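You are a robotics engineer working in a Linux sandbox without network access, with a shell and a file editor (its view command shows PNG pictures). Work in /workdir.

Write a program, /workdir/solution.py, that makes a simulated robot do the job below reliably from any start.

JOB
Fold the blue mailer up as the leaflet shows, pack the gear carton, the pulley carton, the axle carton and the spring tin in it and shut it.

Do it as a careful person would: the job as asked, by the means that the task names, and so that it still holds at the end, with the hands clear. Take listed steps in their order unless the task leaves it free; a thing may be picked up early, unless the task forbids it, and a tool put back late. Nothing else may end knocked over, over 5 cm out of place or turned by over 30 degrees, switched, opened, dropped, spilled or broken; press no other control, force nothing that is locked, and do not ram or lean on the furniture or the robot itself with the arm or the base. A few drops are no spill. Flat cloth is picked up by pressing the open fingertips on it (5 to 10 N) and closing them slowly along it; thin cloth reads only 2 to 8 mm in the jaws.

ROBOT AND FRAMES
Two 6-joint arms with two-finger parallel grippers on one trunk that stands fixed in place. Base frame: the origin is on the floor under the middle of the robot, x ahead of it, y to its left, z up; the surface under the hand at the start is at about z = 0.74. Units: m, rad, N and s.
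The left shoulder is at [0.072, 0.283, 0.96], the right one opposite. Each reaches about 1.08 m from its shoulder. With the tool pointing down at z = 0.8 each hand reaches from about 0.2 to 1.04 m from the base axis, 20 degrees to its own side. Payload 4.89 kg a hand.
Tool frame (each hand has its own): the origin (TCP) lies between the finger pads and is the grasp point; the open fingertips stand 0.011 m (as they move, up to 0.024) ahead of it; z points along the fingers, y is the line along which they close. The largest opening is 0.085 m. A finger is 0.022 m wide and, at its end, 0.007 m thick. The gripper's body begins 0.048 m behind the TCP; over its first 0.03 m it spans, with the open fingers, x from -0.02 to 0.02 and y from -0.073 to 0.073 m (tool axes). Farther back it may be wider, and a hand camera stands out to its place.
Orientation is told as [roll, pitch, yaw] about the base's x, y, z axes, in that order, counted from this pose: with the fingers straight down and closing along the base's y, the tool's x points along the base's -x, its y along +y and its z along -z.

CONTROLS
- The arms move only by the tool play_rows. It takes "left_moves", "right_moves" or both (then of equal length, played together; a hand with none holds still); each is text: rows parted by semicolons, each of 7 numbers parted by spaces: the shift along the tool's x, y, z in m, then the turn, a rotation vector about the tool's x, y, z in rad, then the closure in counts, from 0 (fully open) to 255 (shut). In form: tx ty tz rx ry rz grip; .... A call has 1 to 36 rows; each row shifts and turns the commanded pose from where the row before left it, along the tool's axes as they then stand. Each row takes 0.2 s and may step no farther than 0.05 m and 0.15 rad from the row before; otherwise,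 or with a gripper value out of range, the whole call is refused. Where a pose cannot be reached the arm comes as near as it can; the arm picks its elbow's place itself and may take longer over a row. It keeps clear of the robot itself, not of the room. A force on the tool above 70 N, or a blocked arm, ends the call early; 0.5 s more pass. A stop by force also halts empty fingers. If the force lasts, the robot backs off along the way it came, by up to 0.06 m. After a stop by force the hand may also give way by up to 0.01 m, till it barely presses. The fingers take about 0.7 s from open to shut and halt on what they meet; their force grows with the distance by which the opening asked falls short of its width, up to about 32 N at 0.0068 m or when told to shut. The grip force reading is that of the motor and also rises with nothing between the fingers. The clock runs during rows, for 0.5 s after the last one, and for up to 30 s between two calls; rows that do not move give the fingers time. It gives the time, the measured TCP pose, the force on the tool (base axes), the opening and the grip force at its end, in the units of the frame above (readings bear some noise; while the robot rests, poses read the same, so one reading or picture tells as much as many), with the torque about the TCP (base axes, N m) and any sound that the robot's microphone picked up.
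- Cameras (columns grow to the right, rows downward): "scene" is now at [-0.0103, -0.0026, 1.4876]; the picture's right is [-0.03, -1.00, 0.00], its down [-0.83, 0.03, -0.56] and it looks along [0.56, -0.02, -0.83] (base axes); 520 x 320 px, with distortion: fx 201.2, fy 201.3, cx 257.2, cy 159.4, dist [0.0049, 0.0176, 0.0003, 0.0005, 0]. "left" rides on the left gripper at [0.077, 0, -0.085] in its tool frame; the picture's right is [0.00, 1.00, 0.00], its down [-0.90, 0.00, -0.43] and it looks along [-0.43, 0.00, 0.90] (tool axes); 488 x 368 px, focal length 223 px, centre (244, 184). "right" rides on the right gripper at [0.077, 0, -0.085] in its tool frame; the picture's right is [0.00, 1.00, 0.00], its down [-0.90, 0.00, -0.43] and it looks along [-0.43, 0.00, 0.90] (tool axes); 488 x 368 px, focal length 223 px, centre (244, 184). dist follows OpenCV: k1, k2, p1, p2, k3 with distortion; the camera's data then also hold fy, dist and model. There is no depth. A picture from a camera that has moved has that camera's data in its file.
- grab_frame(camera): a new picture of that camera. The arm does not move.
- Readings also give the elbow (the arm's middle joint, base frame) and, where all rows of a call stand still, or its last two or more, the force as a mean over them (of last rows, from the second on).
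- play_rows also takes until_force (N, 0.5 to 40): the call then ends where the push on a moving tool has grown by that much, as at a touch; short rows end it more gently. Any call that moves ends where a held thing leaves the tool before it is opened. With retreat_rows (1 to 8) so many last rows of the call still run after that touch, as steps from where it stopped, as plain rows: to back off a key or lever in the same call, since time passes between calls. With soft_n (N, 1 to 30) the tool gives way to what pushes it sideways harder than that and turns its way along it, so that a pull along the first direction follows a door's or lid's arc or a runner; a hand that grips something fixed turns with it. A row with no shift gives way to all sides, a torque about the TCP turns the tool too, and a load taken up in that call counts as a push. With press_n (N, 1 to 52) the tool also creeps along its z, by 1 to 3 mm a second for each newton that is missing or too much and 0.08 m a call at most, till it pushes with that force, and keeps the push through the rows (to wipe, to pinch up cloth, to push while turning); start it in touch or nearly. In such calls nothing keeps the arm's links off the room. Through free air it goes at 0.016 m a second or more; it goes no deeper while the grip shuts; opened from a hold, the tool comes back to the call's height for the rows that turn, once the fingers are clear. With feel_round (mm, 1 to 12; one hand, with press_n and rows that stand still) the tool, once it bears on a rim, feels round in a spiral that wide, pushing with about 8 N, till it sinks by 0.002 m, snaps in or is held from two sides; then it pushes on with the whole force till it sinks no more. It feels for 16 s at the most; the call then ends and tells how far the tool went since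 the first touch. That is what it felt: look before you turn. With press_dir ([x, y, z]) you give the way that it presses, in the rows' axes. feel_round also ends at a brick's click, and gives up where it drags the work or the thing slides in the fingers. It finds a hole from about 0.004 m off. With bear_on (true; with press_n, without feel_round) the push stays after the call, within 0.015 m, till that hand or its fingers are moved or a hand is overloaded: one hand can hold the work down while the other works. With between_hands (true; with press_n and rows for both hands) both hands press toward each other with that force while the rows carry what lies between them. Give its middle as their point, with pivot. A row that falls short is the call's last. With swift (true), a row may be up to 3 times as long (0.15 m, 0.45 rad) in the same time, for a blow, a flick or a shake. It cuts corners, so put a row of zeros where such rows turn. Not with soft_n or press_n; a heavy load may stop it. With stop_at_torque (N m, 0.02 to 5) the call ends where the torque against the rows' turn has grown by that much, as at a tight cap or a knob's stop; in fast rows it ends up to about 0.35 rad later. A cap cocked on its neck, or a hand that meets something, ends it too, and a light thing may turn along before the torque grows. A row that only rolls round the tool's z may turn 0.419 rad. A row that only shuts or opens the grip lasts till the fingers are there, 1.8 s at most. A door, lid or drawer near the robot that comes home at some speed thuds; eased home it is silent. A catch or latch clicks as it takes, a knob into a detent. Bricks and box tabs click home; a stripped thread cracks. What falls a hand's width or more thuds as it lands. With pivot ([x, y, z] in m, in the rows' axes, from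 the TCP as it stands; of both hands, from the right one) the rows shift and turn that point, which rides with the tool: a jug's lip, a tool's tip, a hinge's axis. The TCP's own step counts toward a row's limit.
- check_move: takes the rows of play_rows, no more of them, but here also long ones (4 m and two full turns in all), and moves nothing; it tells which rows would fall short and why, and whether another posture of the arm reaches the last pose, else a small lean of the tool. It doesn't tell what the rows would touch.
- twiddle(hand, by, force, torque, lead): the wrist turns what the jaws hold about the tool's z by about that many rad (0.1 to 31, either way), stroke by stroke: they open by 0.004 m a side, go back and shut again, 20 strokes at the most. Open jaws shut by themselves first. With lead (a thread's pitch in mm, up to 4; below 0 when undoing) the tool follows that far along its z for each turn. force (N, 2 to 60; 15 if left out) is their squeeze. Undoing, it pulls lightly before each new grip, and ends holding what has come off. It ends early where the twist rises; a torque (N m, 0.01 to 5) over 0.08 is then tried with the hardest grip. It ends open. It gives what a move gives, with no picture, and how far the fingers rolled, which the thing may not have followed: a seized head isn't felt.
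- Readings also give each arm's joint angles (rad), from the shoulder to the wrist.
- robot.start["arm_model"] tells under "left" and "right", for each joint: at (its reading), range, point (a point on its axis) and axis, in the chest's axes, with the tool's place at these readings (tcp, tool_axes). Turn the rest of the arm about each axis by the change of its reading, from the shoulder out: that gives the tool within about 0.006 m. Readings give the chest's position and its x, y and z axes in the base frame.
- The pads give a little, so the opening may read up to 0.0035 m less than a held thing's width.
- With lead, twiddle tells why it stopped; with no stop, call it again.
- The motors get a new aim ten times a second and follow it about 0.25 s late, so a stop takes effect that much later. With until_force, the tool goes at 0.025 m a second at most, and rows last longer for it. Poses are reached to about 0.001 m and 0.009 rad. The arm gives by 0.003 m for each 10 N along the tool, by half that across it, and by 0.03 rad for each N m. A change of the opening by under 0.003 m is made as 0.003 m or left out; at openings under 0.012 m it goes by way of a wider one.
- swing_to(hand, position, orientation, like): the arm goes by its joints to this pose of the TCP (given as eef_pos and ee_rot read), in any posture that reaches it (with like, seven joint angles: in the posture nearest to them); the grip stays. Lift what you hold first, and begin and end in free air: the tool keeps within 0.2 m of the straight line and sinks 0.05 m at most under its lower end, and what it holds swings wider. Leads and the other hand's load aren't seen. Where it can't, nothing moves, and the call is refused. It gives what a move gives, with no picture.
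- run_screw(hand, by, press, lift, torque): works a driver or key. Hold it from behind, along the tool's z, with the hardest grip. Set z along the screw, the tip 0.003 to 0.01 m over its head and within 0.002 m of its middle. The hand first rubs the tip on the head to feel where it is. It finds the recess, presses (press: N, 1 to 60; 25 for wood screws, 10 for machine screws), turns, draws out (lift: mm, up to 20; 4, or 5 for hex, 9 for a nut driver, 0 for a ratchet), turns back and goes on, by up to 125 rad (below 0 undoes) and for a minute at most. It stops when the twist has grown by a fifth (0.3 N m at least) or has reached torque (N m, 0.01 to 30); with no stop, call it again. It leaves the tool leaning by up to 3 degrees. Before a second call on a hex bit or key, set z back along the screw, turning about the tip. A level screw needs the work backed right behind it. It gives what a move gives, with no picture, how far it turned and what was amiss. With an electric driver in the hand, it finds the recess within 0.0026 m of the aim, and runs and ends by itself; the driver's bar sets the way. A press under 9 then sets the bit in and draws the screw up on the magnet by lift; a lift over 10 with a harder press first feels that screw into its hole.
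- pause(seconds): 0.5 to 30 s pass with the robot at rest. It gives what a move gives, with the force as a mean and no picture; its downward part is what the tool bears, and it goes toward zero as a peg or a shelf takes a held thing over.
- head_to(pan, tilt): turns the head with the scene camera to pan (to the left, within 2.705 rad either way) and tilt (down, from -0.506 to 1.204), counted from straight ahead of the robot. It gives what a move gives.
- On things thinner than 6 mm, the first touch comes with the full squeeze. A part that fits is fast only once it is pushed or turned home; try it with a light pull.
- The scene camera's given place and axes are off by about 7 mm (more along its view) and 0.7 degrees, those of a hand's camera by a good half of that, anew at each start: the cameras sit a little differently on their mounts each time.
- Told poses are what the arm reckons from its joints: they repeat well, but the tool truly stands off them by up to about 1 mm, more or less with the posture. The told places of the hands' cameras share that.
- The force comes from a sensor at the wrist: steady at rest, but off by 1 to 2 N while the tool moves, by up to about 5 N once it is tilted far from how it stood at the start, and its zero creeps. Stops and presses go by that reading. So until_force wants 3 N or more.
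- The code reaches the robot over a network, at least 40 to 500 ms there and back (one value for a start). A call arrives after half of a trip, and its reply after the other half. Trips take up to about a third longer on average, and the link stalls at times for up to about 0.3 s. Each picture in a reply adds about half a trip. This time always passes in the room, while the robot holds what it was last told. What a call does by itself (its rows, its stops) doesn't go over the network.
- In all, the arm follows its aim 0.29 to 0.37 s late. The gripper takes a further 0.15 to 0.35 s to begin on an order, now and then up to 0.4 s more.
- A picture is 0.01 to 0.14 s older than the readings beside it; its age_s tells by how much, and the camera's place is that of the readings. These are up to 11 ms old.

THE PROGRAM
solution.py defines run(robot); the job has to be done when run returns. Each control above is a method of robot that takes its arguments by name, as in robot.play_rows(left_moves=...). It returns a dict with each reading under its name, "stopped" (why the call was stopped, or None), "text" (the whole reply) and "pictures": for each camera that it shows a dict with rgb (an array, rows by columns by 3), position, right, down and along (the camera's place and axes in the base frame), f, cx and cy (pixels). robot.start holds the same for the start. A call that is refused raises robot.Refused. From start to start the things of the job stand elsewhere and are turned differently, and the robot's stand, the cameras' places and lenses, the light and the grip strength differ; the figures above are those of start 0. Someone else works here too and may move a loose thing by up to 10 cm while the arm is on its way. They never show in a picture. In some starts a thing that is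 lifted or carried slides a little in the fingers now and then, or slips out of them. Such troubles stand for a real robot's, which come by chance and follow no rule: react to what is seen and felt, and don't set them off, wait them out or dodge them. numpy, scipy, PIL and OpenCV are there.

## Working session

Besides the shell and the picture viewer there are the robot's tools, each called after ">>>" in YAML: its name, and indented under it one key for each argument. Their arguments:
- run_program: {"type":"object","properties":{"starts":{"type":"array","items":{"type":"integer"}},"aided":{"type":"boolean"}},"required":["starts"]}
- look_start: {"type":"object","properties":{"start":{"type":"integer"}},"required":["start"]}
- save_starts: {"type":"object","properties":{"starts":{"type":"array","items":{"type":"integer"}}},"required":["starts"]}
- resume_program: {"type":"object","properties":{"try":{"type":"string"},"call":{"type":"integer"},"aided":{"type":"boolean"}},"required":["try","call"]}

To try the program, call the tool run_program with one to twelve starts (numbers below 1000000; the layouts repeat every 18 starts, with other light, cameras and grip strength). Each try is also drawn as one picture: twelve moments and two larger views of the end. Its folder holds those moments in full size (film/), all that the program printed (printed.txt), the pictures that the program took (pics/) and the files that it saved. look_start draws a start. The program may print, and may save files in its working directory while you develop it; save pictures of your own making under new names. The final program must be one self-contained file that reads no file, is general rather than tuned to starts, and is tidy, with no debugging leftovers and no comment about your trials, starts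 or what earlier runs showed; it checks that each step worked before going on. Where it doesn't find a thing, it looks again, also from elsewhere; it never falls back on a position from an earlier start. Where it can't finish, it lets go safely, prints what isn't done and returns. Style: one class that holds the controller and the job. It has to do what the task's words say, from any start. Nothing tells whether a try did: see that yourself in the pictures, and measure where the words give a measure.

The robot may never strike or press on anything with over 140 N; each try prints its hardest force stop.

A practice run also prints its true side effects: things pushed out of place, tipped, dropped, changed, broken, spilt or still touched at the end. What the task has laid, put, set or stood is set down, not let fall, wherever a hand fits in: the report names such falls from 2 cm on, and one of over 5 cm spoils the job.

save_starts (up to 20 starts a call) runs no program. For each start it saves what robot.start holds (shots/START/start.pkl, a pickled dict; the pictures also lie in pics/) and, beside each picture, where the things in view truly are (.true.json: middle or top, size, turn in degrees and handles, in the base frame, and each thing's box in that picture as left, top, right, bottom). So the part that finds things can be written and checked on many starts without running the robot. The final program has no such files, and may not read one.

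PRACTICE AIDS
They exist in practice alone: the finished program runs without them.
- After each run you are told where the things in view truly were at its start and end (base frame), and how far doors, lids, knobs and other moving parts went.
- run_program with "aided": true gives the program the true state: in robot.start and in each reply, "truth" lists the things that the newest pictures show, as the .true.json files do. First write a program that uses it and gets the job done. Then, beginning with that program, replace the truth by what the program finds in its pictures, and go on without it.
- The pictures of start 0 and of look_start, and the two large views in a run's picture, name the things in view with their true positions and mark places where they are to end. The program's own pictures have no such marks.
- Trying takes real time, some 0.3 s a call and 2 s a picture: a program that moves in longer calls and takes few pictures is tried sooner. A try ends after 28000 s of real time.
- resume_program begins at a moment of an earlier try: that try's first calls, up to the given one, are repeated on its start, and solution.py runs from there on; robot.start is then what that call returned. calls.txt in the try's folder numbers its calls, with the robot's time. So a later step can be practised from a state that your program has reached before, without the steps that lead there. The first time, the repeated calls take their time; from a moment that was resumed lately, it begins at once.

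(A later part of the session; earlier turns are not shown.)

```bash
cd /workdir && cat dev/core.py
```

```text
import time, json
import numpy as np, cv2
from scipy.spatial.transform import Rotation as Rot
np.set_printoptions(precision=4,suppress=True,linewidth=200)
R0=np.diag([-1.,1,-1]); D=np.pi/180
def rpy(R): return Rot.from_matrix(R@R0).as_euler('xyz')
def rv(v): return Rot.from_rotvec(v).as_matrix()
def lg(R): return Rot.from_matrix(R).as_rotvec()
def Rx(a): return rv([a*D,0,0])
def Ry(a): return rv([0,a*D,0])
def Rz(a): return rv([0,0,a*D])
V=lambda *a: np.array(a,float)
class Core:
    def __init__(s,robot):
        s.robot=robot; s.r=robot.start; s.cmd={}; s.g={}; s.f=open('log.txt','w'); s.truth={}; s.n=0; s.t0=time.time()
        for h in ('left','right'): s.cmd[h]=s.meas(h); s.g[h]=int(np.clip(round(255*(1-s.r[h+'_gripper_width']/0.0853)),0,255))
        s.take(robot.start)
    def log(s,*a): print(*a,file=s.f,flush=True)
    def meas(s,h): return V(*s.r[h+'_eef_pos']),Rot.from_euler('xyz',s.r[h+'_ee_rot']).as_matrix()@R0
    def take(s,r):
        if 'left_eef_pos' in r: s.r=r
        t=r.get('truth')
        if t:
            for x in (t['things'] if isinstance(t,dict) else t): s.truth[x['name']]=x
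        return r
    def play(s,paths,**kw):
        n=max(len(p) for p in paths.values())
        for i in range(0,n,36):
            a={}; start=dict(s.cmd)
            for h,P in paths.items():
                P=list(P)+[P[-1]]*(n-len(P)); p,R=s.cmd[h]; rows=[]
                for q,Q,g in P[i:i+36]:
                    rows.append(' '.join('%.6f'%x for x in np.r_[R.T@(q-p),lg(R.T@Q)])+' %d'%g); p,R=q,Q
                a[h+'_moves']=';'.join(rows); s.cmd[h]=(p,R); s.g[h]=g
            r=s.take(s.robot.play_rows(**a,**kw)); s.n+=1
            odd={k:v for k,v in r.items() if not k.startswith(('left_','right_','left joints','right joints','chest','head')) and k not in ('stopped','text','time','truth','pictures')}
            odd=[l for l in r['text'].split('\n') if not l.startswith(('left_still','right_still','time','left_e','left_w','left_m','left_g','left_j','right_e','right_w','right_m','right_g','right_j','chest','head','left joints','right joints'))]
            odd=[l for l in odd if 'changed by as much' not in l and 'stops so far' not in l]
            if odd: s.log('   !',*[o[:90] for o in odd])
            for l in r['text'].split('\n'):
                if 'click' in l or 'sound' in l: s.log('   SOUND',l[:150])
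            if r['stopped'] or 'reach' in r['text']:
                import re
                m=re.search(r'row (\d+)',r['stopped'] or '')
                for h in paths:
                    if m and 'lies on the row' in r['stopped']:
                        P=[start[h]]+list(paths[h])[i:]; k=min(int(m.group(1)),len(P)-1); (p,R,*_),(q,Q,*_)=P[k-1],P[k]
                        mp,mR=s.meas(h); d=q-p
                        u=np.clip((mp-p)@d/(d@d),-3,1) if d@d>1e-10 else 1
                        s.cmd[h]=(p+u*d,R@rv(lg(R.T@Q)*np.clip(u,0,1)))
                    else: s.cmd[h]=s.meas(h)
                break
        return r
    def line(s,a,b,step=0.04,turn=0.14,n=1):
        (p,R,g),(q,Q,k)=a,b; w=lg(R.T@Q)
        n=max(n,int(np.ceil(np.linalg.norm(q-p)/step)),int(np.ceil(np.linalg.norm(w)/turn)))
        return [(p+(q-p)*i/n,R@rv(w*i/n),k) for i in range(1,n+1)]
    def cur(s,h): return (*s.cmd[h],s.g[h])
    def go(s,h,p=None,R=None,g=None,step=0.04,n=1,**kw):
        c=s.cur(h)
        return s.play({h:s.line(c,(c[0] if p is None else p,c[1] if R is None else R,c[2] if g is None else g),step,n=n)},**kw)
    # mailer frame helpers (mm)
    def setM(s,x,y,yaw,z=0.74): s.Mp=V(x,y,z); s.MR=Rz(yaw)
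    def M(s,p): return s.Mp+s.MR@V(*p)/1000
    def toM(s,p): return s.MR.T@(V(*p)-s.Mp)*1000
    def P(s,pt,R,w=0,off=(0,0,0)):
        """pose with fingertip point (tool offset off from the middle of the tips) at pt"""
        Rb=s.MR@R
        return (s.M(pt)-Rb@(V(*off)+V(0,0,ext(w)))/1000,Rb,counts(w))
    def tip(s,h,off=(0,0,0)):
        p,R=s.meas(h); return s.toM(p+R@(V(*off)+V(0,0,ext(1000*s.r[h+'_gripper_width'])))/1000)
    def F(s,h): return s.MR.T@V(*s.r[h+'_wrist_force'])
    def path(s,h,poses,step=0.04,turn=0.14,n=1):
        out=[];c=s.cur(h)
        for q in poses: out+=s.line(c,q,step,turn,n); c=q
        return out
    def mv(s,h,*poses,step=0.04,turn=0.14,n=1,**kw):
        r=s.play({h:s.path(h,poses,step,turn,n)},**kw); s.rep(h); return r
    def mv2(s,L,R,step=0.04,turn=0.14,n=1,**kw):
        out={'left':[],'right':[]}; a,b=s.cur('left'),s.cur('right')
        for l,r in zip(L,R):
            k=max(len(s.line(a,l,step,turn,n)),len(s.line(b,r,step,turn,n)))
            out['left']+=s.line(a,l,step,turn,k); out['right']+=s.line(b,r,step,turn,k); a,b=l,r
        r=s.play(out,**kw); s.rep('left'); s.rep('right'); return r
    def rep(s,h):
        p,R=s.meas(h);q,Q=s.cmd[h]
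        extra=[l for l in s.r['text'].split('\n') if not l.startswith(('time','left_','right_','chest','head','left joints','right joints','stopped'))]
        f=lambda v,k=1: ' '.join('%.*f'%(k,x) for x in v)
        s.log('#%d%s'%(s.n,'*' if s.r['stopped'] else ''),h[0],f(s.tip(h)),'e',f(s.MR.T@(p-q)*1000),'F',f(s.F(h)),'w%.0f'%(1000*s.r[h+'_gripper_width']),'o',f(s.F('left' if h=='right' else 'right'),0))
    def look(s,*cams,tag=""):
        if not hasattr(s,"Mp"): s.setM(0,0,0)
        out={}
        for c in cams:
            r=s.take(s.robot.grab_frame(camera=c)); s.n+=1; s.pic=r['pictures'][c]
            for x in r.get('truth') or []:
                if x['name'].startswith('blue mailer ') and 'now' in x: out[''.join(w[0] for w in x['name'].split()[2:])+('F' if x['name'].endswith('tuck flap') else '')]=x['now']
        m=s.truth.get('blue mailer')
        s.log('LOOK #%d'%s.n,tag,cams,{k:v for k,v in out.items() if abs(v)>2.5},m and '@%.0f %.0f %.0f y%.0f t%.0f'%(*s.toM(m['centre']),m['yaw'],m['tilt']))
        return out
    def down(s,h,f=4,d=0.025):
        return s.mv(h,(s.cmd[h][0]-V(0,0,d),s.cmd[h][1],s.g[h]),step=0.003,until_force=f)
    def shift(s,h,d,**kw):
        return s.mv(h,(s.cmd[h][0]+s.MR@V(*d)/1000,s.cmd[h][1],s.g[h]),**kw)
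    def bear(s,h,f=20):
        d=s.cmd[h][1].T@V(0,0,-1)
        r=s.mv(h,s.cur(h),n=4,press_n=f,press_dir=[float(x) for x in d],bear_on=True); s.cmd[h]=s.meas(h); return r
    def press(s,h,poses,f,d,**kw):
        d=s.cmd[h][1].T@s.MR@V(*d); d/=np.linalg.norm(d)
        r=s.mv(h,*poses,press_n=f,press_dir=[float(x) for x in d],**kw); return r
    def edge(s,h,d,f=6,first=5,n=10):
        d=V(*d); f0=s.F(h)@d
        s.shift(h,d*first+V(0,0,-0.5),step=0.002)
        for i in range(n):
            x=f0-s.F(h)@d
            if x>f-0.7: return True
            s.shift(h,d*(1.8 if x<2.5 else max((f-x)/3,0.7)))
        return False
    def free(s,h,d=25):
        s.cmd[h]=s.meas(h); z=s.cmd[h][0][2]+d/1000
        for i in range(2):
            if z-s.cmd[h][0][2]>0.005: s.shift(h,(0,0,1000*(z-s.cmd[h][0][2]))); s.cmd[h]=s.meas(h)
    def hold(s,h,x,y,R,w=0,f=40,z=20):
        s.mv(h,s.P((x,y,max(z,s.tip(h)[2])),R,w),s.P((x,y,z),R,w)); s.down(h); s.bear(h,f)
    def trueM(s):
        m=s.truth['blue mailer']; s.setM(m['centre'][0],m['centre'][1],m['yaw'])
def ext(w): return np.interp(w,[0,18,31,45,58,72,85.3],[24.5,24.6,23.8,22.2,19.9,16,11.2])
def counts(w): return int(round(np.interp(w,[0,2.7,8,12.6,18,31.3,45.1,58.5,72.2,85.3],[255,245,230,215,200,160,120,80,40,0])))
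def ori(az,lx=0,ly=0):
    """camera side toward azimuth az; wrist leans lx toward +x, then ly toward +y (mailer frame, degrees)"""
    return Rx(-ly)@Ry(lx)@Rz(az+180)@R0
```

```bash
cd /workdir && cat dev/steps.py && echo ------- && cat dev/e5.py && echo ------- && cat dev/e6.py && echo ------- && cat dev/e7.py && cat last.sh show.py
```

```text
L,R='left','right'
FACE=(0,-5.5,0)
def yo(Rm,d,k): return (0,np.sign(Rm[:,1]@V(*d))*k,0)
def front(s,W=R,X=-85):
    RR=ori(0)
    s.mv(W,s.P((X,-130,max(40,s.tip(W)[2])),RR,0,FACE),s.P((X,-130,7),RR,0,FACE))
    s.down(W); z0=s.tip(W)[2]; s.edge(W,(0,1,0),f=14)
    t=s.tip(W,FACE); r=-61.5-t[1]-4.5; s.log('edge',t)
    def arc(a,r): return V(X,-61.5-r*np.cos(a*D),1.5+r*np.sin(a*D))
    def at(a,r,d): return s.P(arc(a,r)-V(0,0,d),RR,0,FACE)
    def on(a,x=X): return s.P(arc(a,52)+V(x-X,-np.sin(a*D),-np.cos(a*D))*V(1,1.5,1.5),ori(0,0,-np.interp(a,[70,110],[0,15])),0,FACE)
    s.mv(W,*[at(b,r,2+b/20) for b in range(3,40,3)],*[at(39,r,4)]*8); s.look(W,tag=39)
    s.mv(W,at(30,66,4),at(15,70,4),s.P((X,-130,z0+1.5),RR,0,FACE)); s.look(W,tag='rest')
    s.mv(W,*[at(b,np.interp(b,[12,50],[62,61]),np.interp(b,[12,50],[13,9])) for b in (12,16,20,25,30,35,40,45,50)]); s.look(W,tag=50)
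    s.mv(W,at(60,62,9),at(70,63,10),on(80),on(90),n=2)
    s.mv(W,*[on(a,np.interp(a,[100,140],[X,X+15])) for a in (100,110,120,130,140,150,162)],n=2)
    s.take(s.robot.pause(seconds=7)); s.look(W,tag=160)
    s.mv(W,*[on(a) for a in (140,120,100,80)],s.P((X,-100,60),RR,0,FACE),s.P((X,-100,110),RR,0,FACE)); s.look(W,tag='free')
    return True
def back_lift(s,W=R,X=-119):
    OFF=(0,5.5,0); y0=228.2; n=V(np.sin(20*D),-np.cos(20*D),0)
    RR=ori(20)
    s.mv(W,s.P((X+40,120,150),ori(0)),s.P(V(X,y0,60)-6*n,RR,0,OFF),s.P(V(X,y0,7)-6*n,RR,0,OFF))
    s.down(W); z0=s.tip(W)[2]; s.edge(W,n,f=7)
    t=s.tip(W,OFF); s.log('edge',t); r0=t[1]-61.5; r=r0-3; X=t[0]+0.7
    def arc(a,r): return V(X,61.5+r*np.cos(a*D),1.5+r*np.sin(a*D))
    def at(a,r,d,ly=0): return s.P(arc(a,r)-d*V(0,np.sin(ly*D),np.cos(ly*D)),ori(np.interp(a,[10,60],[20,0]),-np.interp(a,[0,30],[0,10]),ly),0,OFF)
    def on(a,r,ly=0): return s.P(arc(a,r)+V(0,np.sin(a*D),-np.cos(a*D))*1.5,ori(0,-10,ly),0,OFF)
    s.mv(W,*[at(b,r-max(b-10,0)/10,2+b/10) for b in (1,2,4,6,8,10,13,16,20,24,28,*[31]*12)]); s.look(W,tag=28)
    s.mv(W,at(24,r0+2,4),at(18,r0+8,5),at(10,r0+6,8),at(7,r0+3,8),at(0,r0+2,1-z0),step=0.01); s.look(W,tag='rest')
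    s.edge(W,n,f=4.5,first=2.5); y=s.tip(W,OFF)[1]-61.5; h=7; a0=np.arctan2(h,y)/D; rc=np.hypot(y,h)-2.2; s.log('rc',rc)
    A=[a0+b for b in (1,3,5,8,12,17,23,29,35)]
    s.mv(W,*[at(b,rc,h+1,np.interp(b,[15,55],[0,15])) for b in A]); s.look(W,tag=40)
    s.mv(W,*[at(b,rc,h+1,np.interp(b,[15,55],[0,15])) for b in (46,52,58,66)]); s.look(W,tag=66)
    r=rc-h
    s.mv(W,*[on(b,r-(b-66)/20,np.interp(b,[90,120],[15,0])) for b in (72,80,90,100,110,120,130,140)],step=0.015); s.take(s.robot.pause(seconds=5)); s.look(W,tag='140')
    s.mv(W,*[on(b,r-3,np.interp(b,[90,120],[15,0])) for b in (125,110,95,80,68)],s.P((X-30,125,270),ori(0))); s.look(W,tag='rest')
def back_press(s,W=R,X=-70):
    OFF=(0,5.5,0)
    def on(a,ly): return s.P(V(X,61.5+52*np.cos(a*D)+1.5*np.sin(a*D),1.5+52*np.sin(a*D)-1.5*np.cos(a*D)),ori(0,0,ly),0,OFF)
    s.mv(W,s.P((X,0,290),ori(0)),s.P((X,150,290),ori(0,0,10)),s.P((X,150,150),ori(0,0,25)),s.P((X,115,50),ori(0,0,38),0,OFF),on(60,40)); s.look(W,tag='in')
    s.mv(W,*[on(a,np.interp(a,[75,90,110,130],[40,32,18,5])) for a in (70,80,90,100,115)],n=2); s.look(W,tag=115)
    s.mv(W,*[on(a,5) for a in (125,135,145,153,162)],n=2)
    s.take(s.robot.pause(seconds=7)); s.look(W,'scene',tag=160)
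    s.mv(W,on(140,5),on(120,15),on(100,30),on(80,40),s.P((X,130,60),ori(0,0,35)),s.P((X,150,150),ori(0,0,20)),s.P((X,150,290),ori(0))); s.look(W,'scene',tag='free')
def holdwall(s,H,sx,f=18):
    """pinch the front wall away from side sx"""
    Rm=ori(90+90*sx,-20*sx); x=-45*sx
    s.mv(H,s.P((x-30*sx,-61.5,130),Rm,35),s.P((x,-61.5,38),Rm,35)); s.mv(H,s.P((x,-61.5,38),Rm,0),n=6); s.bear(H,f)
def letgo(s,H):
    s.cmd[H]=s.meas(H); p,Q=s.cmd[H]; s.mv(H,(p,Q,counts(30)),n=4); s.cmd[H]=s.meas(H); s.free(H,120)
CORN=np.array([(a*x,b*y,-u) for x,y,u in ((11,5.5,0),(7.5,12,9.5),(11,5.5,30),(7.5,12,30)) for a in (1,-1) for b in (1,-1)])
def sup(R,n): return (-(CORN@R.T)@n).max()
def tilt_lid(s,W,l0,sx=1):
    def at(b,l,w=0,k=0,d=70):
        a=b+l-90
        return s.P((sx*(125+(d-70)*0.18),61.5+63*np.cos(b*D)-d*np.sin(a*D),1.5+63*np.sin(b*D)+d*np.cos(a*D)),ori(90-90*sx,10*sx,-a+k),w)
    s.mv(W,at(90,l0,70,d=190),at(90,l0,70,d=71)); s.mv(W,at(90,l0,0,d=71),n=6); s.look(W,tag='pinched')
    s.mv(W,at(85,l0-8,k=8),at(85,-5,k=9),*[at(85,-13,k=10)]*10,step=0.01); s.look(W,'scene',tag='tilted')
    s.mv(W,at(90,-3),at(99,2,k=3),at(99,2,k=3),at(99,2,k=3),step=0.01); s.look(W,'scene',tag='square')
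    s.mv(W,at(90,0),step=0.01); s.mv(W,at(90,0,50),n=5); s.mv(W,at(90,0,50,d=140)); s.look(W,'scene',tag='free')
def earpose(sx,sy,f,out=0,r=None):
    I=np.interp
    z=I(f,[0,100],[34,16]); r=r or I(f,[30,90],[41,45])
    e=V(sx*np.cos(f*D),-sy*np.sin(f*D),0); n=V(sx*np.sin(f*D),sy*np.cos(f*D),0)
    if sy<0: az,lx,ly=-90,I(f,[0,90,150],[10,14,5]),I(f,[100,145],[0,9])
    else: az,lx,ly=I(f,[0,30,60,90],[0,-30,-60,-90]),I(f,[0,30,60,90],[38,33,16,6]),I(f,[0,30,60,90],[0,-14,-22,-16])
    Rm=ori(az if sx>0 else 180-az,sx*lx,ly)
    return V(105*sx,61.5*sy,z)+r*e+(1.5+sup(Rm,n))*n-out*Rm[:,2],Rm
def ears(s,W,sx,top=152):
    for sy in (1,-1):
        p=lambda *a,**k: s.P(*earpose(sx,sy,*a,**k))
        s.mv(W,*([s.P((sx*235,105,200),ori(90-90*sx,20*sx))] if sy>0 else []),p(-36,100),p(-36))
        s.look(W,tag='ear0')
        s.mv(W,*[p(f) for f in np.linspace(-20,top,16)],step=0.01); s.take(s.robot.pause(seconds=6)); s.look(W,tag=top)
        s.mv(W,p(130),p(110),p(90),p(72),p(72,90)); s.look(W,tag='free')
def chain(A,S,d,off=1.5):
    u=lambda a: V(np.cos(a*D),np.sin(a*D))
    return V(108,1.5)+63.3*u(A)+6.9*u(A+min(0.7*S,97))+d*u(A+S)+off*u(A+S-90)
def side(s,W,sx,Y=0):
    RR=ori(-90); n=V(-sx,0,0)
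    def at(q,k=5.5,u=0,w=0): return s.P((sx*q[0],Y,q[1]-u),RR,w,yo(RR,n,k+w/2))
    s.mv(W,at((245,100)),at((245,7)))
    s.down(W); z0=s.tip(W)[2]; s.edge(W,n,f=6)
    t=s.tip(W,yo(RR,n,5.5)); s.log('edge',t); dx=V(sx*t[0]-239.7,z0)
    s.mv(W,*[at(chain(A,S,61.5)+dx-V(1.7,0.5)) for A,S in ((1,2),(2,5),(3,9),(3,14),(3,20),(3,27),(3,34),(3,42),(3,50))]); s.take(s.robot.pause(seconds=6)); s.look(W,tag='S50')
    s.mv(W,*[at(chain(3,S,61.5)+dx) for S in (40,30,20)],at((245,24)),at((247,4)),step=0.01); s.look(W,tag='rest')
    dx=V(0,0)
    s.mv(W,*[at(chain(A,S,61.5),11.5,20) for A,S in ((0,21),(3,27),(6,35),(10,43),(14,51),(18,59),(22,68))],step=0.01); s.look(W,tag='22,68')
    s.mv(W,*[at(chain(A,70,51),11.5,9.5) for A in (30,40,50)],*[at(chain(A,72,40)) for A in (60,70,80,86,91)],step=0.01); s.look(W,tag='91,72')
    for w in (10,20,30,40,50,60,70): s.mv(W,at(chain(89,76,40+w*0.17),0,0,w) if w>10 else at(chain(89,75,40),5.5,0,w),n=4)
    s.look(W,tag='open')
    def step(q,w,n=5):
        for k in range(3):
            if not s.mv(W,at(q,0,0,w),n=n)['stopped']: break
    for S in (90,105,120,132,144,152,159):
        q=chain(90,S,52); w=110+np.interp(S,[90,120],[5,0])-q[0]
        step(q,w); s.look(W,tag=(S,round(w)))
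        if s.F(W)[2]>20: break
    for w in (22,17,12): step((109.8-w,15.5),w); s.look(W,tag=w)
    step((104.5,15.5),0,8); s.look(W,tag='pinch')
    s.mv(W,s.P((sx*104.5,Y,14),RR,30),n=5); s.mv(W,s.P((sx*104.5,Y,110),RR,30)); s.look(W,tag='free')
def seat(s,W,sx):
    RR=ori(-90)
    s.mv(W,s.P((sx*101,0,100),RR,0),s.P((sx*101,0,72),RR,0)); s.down(W)
    for i in range(3): s.shift(W,(0,0,-3.5),n=4); s.look(W,tag='seat')
    s.free(W,50); s.look(W,tag='seated')
def holdtop(s,H,sx,f=35):
    Rm=ori(90-90*sx,30*sx); off=(-5,0,0)
    s.mv(H,s.P((sx*135,-12,125),Rm,50,off),s.P((sx*109.5,-12,76),Rm,50,off)); s.down(H); s.bear(H,f)
def lidpt(l,x,u,m): return V(x,61.5-u*np.sin(l*D)-m*np.cos(l*D),64.5+u*np.cos(l*D)-m*np.sin(l*D))
def wing(s,W,sx,l=0,top=158):
    Rm=Rx(l)@ori(90+90*sx,62*sx); front=Rx(l)@V(0,-1,0); k=np.sign(Rm[:,1]@front); u=70
    def at(x,m,w,out=0):   # pad-side tip edge of the front finger
        return s.P(lidpt(l,sx*x,u,m)-out*Rm[:,2],Rm,w,(0,k*w/2,0))
    FC=np.array([(a*x,k*y,-z) for x,y,z in ((11,0,0),(11,5.5,0)) for a in (1,-1)])
    def on(f,r,w):
        e=V(np.cos(f*D),np.sin(f*D)); o=V(np.sin(f*D),-np.cos(f*D)); n=V(sx*o[0],0,0)+o[1]*front
        q=V(97,0)+r*e+(1.5+(-(FC@Rm.T)@n).max())*o
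        return at(q[0],q[1],w)
    s.mv(W,at(150,-22,60,70),at(147,-22,60)); s.look(W,tag='wing0')
    s.mv(W,at(147,-3,60),step=0.01); s.look(W,tag='behind')
    for f in (12,25,40):
        s.mv(W,at(97+53*np.cos(f*D)-6.5,53*np.sin(f*D)-7-9*np.sin(f*D),60),step=0.004); s.look(W,tag=f)
    s.mv(W,*[on(f,np.interp(f,[55,100],[42,42]),60) for f in (55,70,85,100)],step=0.01); s.look(W,tag=100)
    for f in (112,124,134,143,151,top):
        w=42*np.sin(f*D)+4.5+np.interp(f,[112,135],[6,1])
        for i in range(3):
            if not s.mv(W,on(f,42,w),n=5)['stopped']: break
        s.look(W,tag=(f,round(w)))
    s.take(s.robot.pause(seconds=6))
    for f,w in ((140,38),(120,50),(95,62)):
        for i in range(3):
            if not s.mv(W,on(f,42,w),n=4)['stopped']: break
    p=on(80,42,62); s.mv(W,p,(p[0]-0.08*p[1][:,2],p[1],p[2])); s.look(W,tag='free')
def tuck(s,W,az,l0=0,X=0):
    def at(l,t,k=0,w=0,d=40): return s.P(lidpt(l,X,119.7,0)+d*V(0,-np.sin((l+t)*D),np.cos((l+t)*D)),ori(az,0,-(l+t+k)),w)
    s.mv(W,at(l0,0,0,70,110),at(l0,0,0,70)); s.mv(W,at(l0,0),n=6); s.mv(W,at(l0,0,8,0,37)); s.look(W,tag='pinched')
    for q in ((-3,12,14),(-12,28,10),(-30,50,6),(-48,72,4),(-62,88,3)): s.mv(W,at(*q,0,38),step=0.01); s.look(W,tag=q)
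    s.take(s.robot.pause(seconds=6))
    s.mv(W,at(-48,70,0,0,38),at(-34,52,0,0,38),step=0.01); s.mv(W,at(-34,52,0,50,38),n=5); s.mv(W,at(-34,52,0,50,110)); s.look(W,'scene',tag='free')
-------
def run(robot):
    import os
    s=Core(robot); s.look(R); s.trueM(); s.log(os.getcwd())
    s.mv2([s.P((-178,0,120),ori(180,-30),70)],[s.P((60,0,250),ori(0))])
    s.hold(L,-178,0,ori(180,-30),70,f=45)
    back_lift(s); s.trueM()
    if s.truth['blue mailer back wall']['now']<50: return
    s.mv(R,s.P((-60,100,290),ori(0)),s.P((-60,-100,290),ori(0)))
    front(s); s.trueM()
    back_press(s); s.trueM()
    s.mv(R,s.P((230,160,290),ori(0)),s.P((230,-80,200),ori(-90))); s.look(R,tag='walls'); s.trueM()
    if s.truth['blue mailer back wall']['now']<70: return
    ears(s,R,1); s.trueM()
    s.free(L,120); s.mv(L,s.P((-230,-80,200),ori(-90))); s.look(L,tag='mid'); s.trueM()
    s.mv(R,s.P((150,-60,200),ori(0,20))); holdwall(s,R,-1); s.look(L,tag='held'); s.trueM()
    ears(s,L,-1); s.trueM(); side(s,L,-1); letgo(s,R); s.look(L,'scene')
-------
def run(robot):
    s=Core(robot); s.look(R,'scene'); s.trueM()
    s.mv(R,s.P((150,100,300),ori(0))); tilt_lid(s,R,12); s.trueM()
    ears(s,R,1); s.trueM()
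    s.free(L,120); s.mv(L,s.P((-235,0,200),ori(180,-15))); s.look(L,tag='mid'); s.trueM()
    s.mv(R,s.P((150,-60,200),ori(0,20))); holdwall(s,R,-1); s.look(L,tag='held'); s.trueM()
    ears(s,L,-1); s.trueM(); side(s,L,-1); letgo(s,R); s.look(L,'scene')
-------
def run(robot):
    s=Core(robot); s.look(L,'scene'); s.trueM()
    s.mv(R,s.P((200,-40,200),ori(-45)),s.P((240,0,150),ori(-90)))
    s.mv(L,s.P((-104,-30,150),ori(-90))); seat(s,L,-1)
    s.mv(L,s.P((-150,-60,200),ori(-135)),s.P((-150,-60,200),ori(180,-20))); holdwall(s,L,1); s.look(R,tag='held'); s.trueM()
    side(s,R,1); s.trueM(); s.bear(L,35)
    s.mv(R,s.P((200,0,200),ori(-90)),s.P((220,60,220),ori(-135,20)),s.P((230,80,200),ori(180,50)))
    wing(s,R,1); s.look('scene')
# last.sh [pattern] [starts regex]: logs of the last run
n=$(ls runs | sed 's/_.*//' | sort -n | tail -1); date +%H:%M
for d in runs/${n}_start${2:-*}; do echo $d; cat $d/log.txt | sed "s/the commanded pose now lies.*//; s/'//g; s/LOOK //; s/([a-z, ]*) //; s/: /:/g" | grep -E "${1:-.}"; done
import sys,glob,cv2,numpy as np,os
# show.py [run] pattern... -> tmp/a.png
a=sys.argv[1:]
runs=sorted(glob.glob('runs/*'),key=lambda d:int(os.path.basename(d).split('_')[0]))
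d=runs[-1]; sc=1; nc=4
while a and a[0][0] in 'rsc' and '=' in a[0]:
    k,v=a.pop(0).split('=')
    if k=='r': d=glob.glob('runs/%03d*'%int(v))[0]
    if k=='s': sc=float(v)
    if k=='c': nc=int(v)
fs=[]
for p in a or ['*']: fs+=sorted(f for f in glob.glob(f'{d}/pics/{p}*.png') if p!='*' or '/000_' not in f)
ims=[]
for f in fs:
    im=cv2.imread(f)
    if 'scene' not in f: im=im[::-1,::-1].copy()
    im=cv2.resize(im,(int(488*sc),int(368*sc)),interpolation=cv2.INTER_CUBIC if sc>1 else cv2.INTER_AREA); cv2.putText(im,os.path.basename(f)[:-4],(5,im.shape[0]-8),0,0.6,(0,255,255),2); ims.append(im)
nc=min(nc,len(ims))
while len(ims)%nc: ims.append(ims[0]*0)
cv2.imwrite('tmp/a.png',np.vstack([np.hstack(ims[i:i+nc]) for i in range(0,len(ims),nc)])); print(d,len(fs))
```

>>> resume_program:
  try: "029_start10"
  call: 167
  aided: true

```text
start 10: the program ran to its end; ended at 464 s after 102 calls; force stops 0; side effects: mailer front is still touched; picture: runs/030_start10/film.png
truly, at the start (base frame, m): blue mailer middle [0.585, -0.127, 0.741], turned -53.0 degrees; gear carton middle [0.314, -0.01, 0.749], turned 73.0 degrees; blue mailer inside top [0.589, -0.124, 0.743], turned -53.0 degrees; pulley carton middle [0.357, 0.105, 0.749], turned -82.0 degrees; axle carton middle [0.559, 0.129, 0.748], turned -146.0 degrees; spring tin middle [0.44, 0.225, 0.749], turned -146.0 degrees; blue mailer front wall middle [0.512, -0.183, 0.741], turned to 0.0 degrees (shut 90.0, open 0.0); blue mailer right front ear middle [0.593, -0.288, 0.741], turned to -0.0 degrees (shut 90.0, open 0.0); blue mailer left front ear middle [0.432, -0.077, 0.741], turned to -0.0 degrees (shut 90.0, open 0.0); blue mailer right outer wall middle [0.671, -0.238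, 0.741], turned to 0.0 degrees (shut 90.0, open 0.0); blue mailer left outer wall middle [0.5, -0.016, 0.741], turned to 0.0 degrees (shut 90.0, open 0.0); blue mailer back wall middle [0.659, -0.07, 0.741], turned to -0.0 degrees (shut 90.0, open 0.0); blue mailer left lid wing middle [0.66, 0.081, 0.741], turned to 0.0 degrees (shut 90.0, open 0.0); blue mailer right wall top middle [0.692, -0.266, 0.741], turned to 0.0 degrees (shut 90.0, open 0.0); blue mailer left wall top middle [0.479, 0.012, 0.741], turned to 0.0 degrees (shut 90.0, open 0.0); blue mailer left back ear middle [0.578, 0.034, 0.741], turned to 0.0 degrees (shut 90.0, open 0.0)
truly, at the end (base frame, m): blue mailer middle [0.589, -0.118, 0.742], turned -48.0 degrees; gear carton middle [0.314, -0.01, 0.749], turned 73.0 degrees; blue mailer inside top [0.592, -0.115, 0.744], turned -48.0 degrees; pulley carton middle [0.412, 0.118, 0.749], turned -99.0 degrees; axle carton middle [0.559, 0.129, 0.748], turned -146.0 degrees; spring tin middle [0.44, 0.225, 0.749], turned -146.0 degrees; blue mailer front wall middle [0.544, -0.159, 0.773], turned to 91.2 degrees (shut 90.0, open 0.0); blue mailer left inner wall middle [0.521, -0.043, 0.774], turned to 86.8 degrees (shut 90.0, open 0.0); blue mailer left outer wall middle [0.516, -0.037, 0.774], turned to 89.6 degrees (shut 90.0, open 0.0); blue mailer left wall top middle [0.518, -0.04, 0.805], turned to 92.5 degrees (shut 90.0, open 0.0); blue mailer right lid wing middle [0.71, -0.171, 0.867], turned to 1.5 degrees (shut 90.0, open 0.0); blue mailer back wall middle [0.634, -0.078, 0.775], turned to 91.2 degrees (shut 90.0, open 0.0); blue mailer lid middle [0.63, -0.081, 0.866], turned to 1.7 degrees (shut 90.0, open 0.0); blue mailer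 right front ear middle [0.634, -0.219, 0.771], turned to 89.6 degrees (shut 90.0, open 0.0); blue mailer right wall top middle [0.659, -0.197, 0.806], turned to 80.2 degrees (shut 90.0, open 0.0); blue mailer right inner wall middle [0.657, -0.194, 0.775], turned to 99.1 degrees (shut 90.0, open 0.0)
truly, parts that move: blue mailer front wall turns from 90 (shut) to 0 (open) degrees: 0 at the start, 0 to 91.2 on the way, 91.2 at the end; blue mailer right front ear turns from 90 (shut) to 0 (open) degrees: -0 at the start, -23.2 to 151.6 on the way, 89.6 at the end; blue mailer left front ear turns from 90 (shut) to 0 (open) degrees: -0 at the start, -23.3 to 152.7 on the way, 89.5 at the end; blue mailer right outer wall turns from 90 (shut) to 0 (open) degrees: 0 at the start, 0 to 90.4 on the way, 89.6 at the end; blue mailer left outer wall turns from 90 (shut) to 0 (open) degrees: 0 at the start, -4.2 to 90.4 on the way, 89.6 at the end; blue mailer back wall turns from 90 (shut) to 0 (open) degrees: -0 at the start, -0 to 91.3 on the way, 91.2 at the end; blue mailer left lid wing turns from 90 (shut) to 0 (open) degrees: 0 at the start, 0 to 0.1 on the way, 0.1 at the end; blue mailer right wall top turns from 90 (shut) to 0 (open) degrees: 0 at the start, 0 to 99.6 on the way, 80.2 at the end
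```

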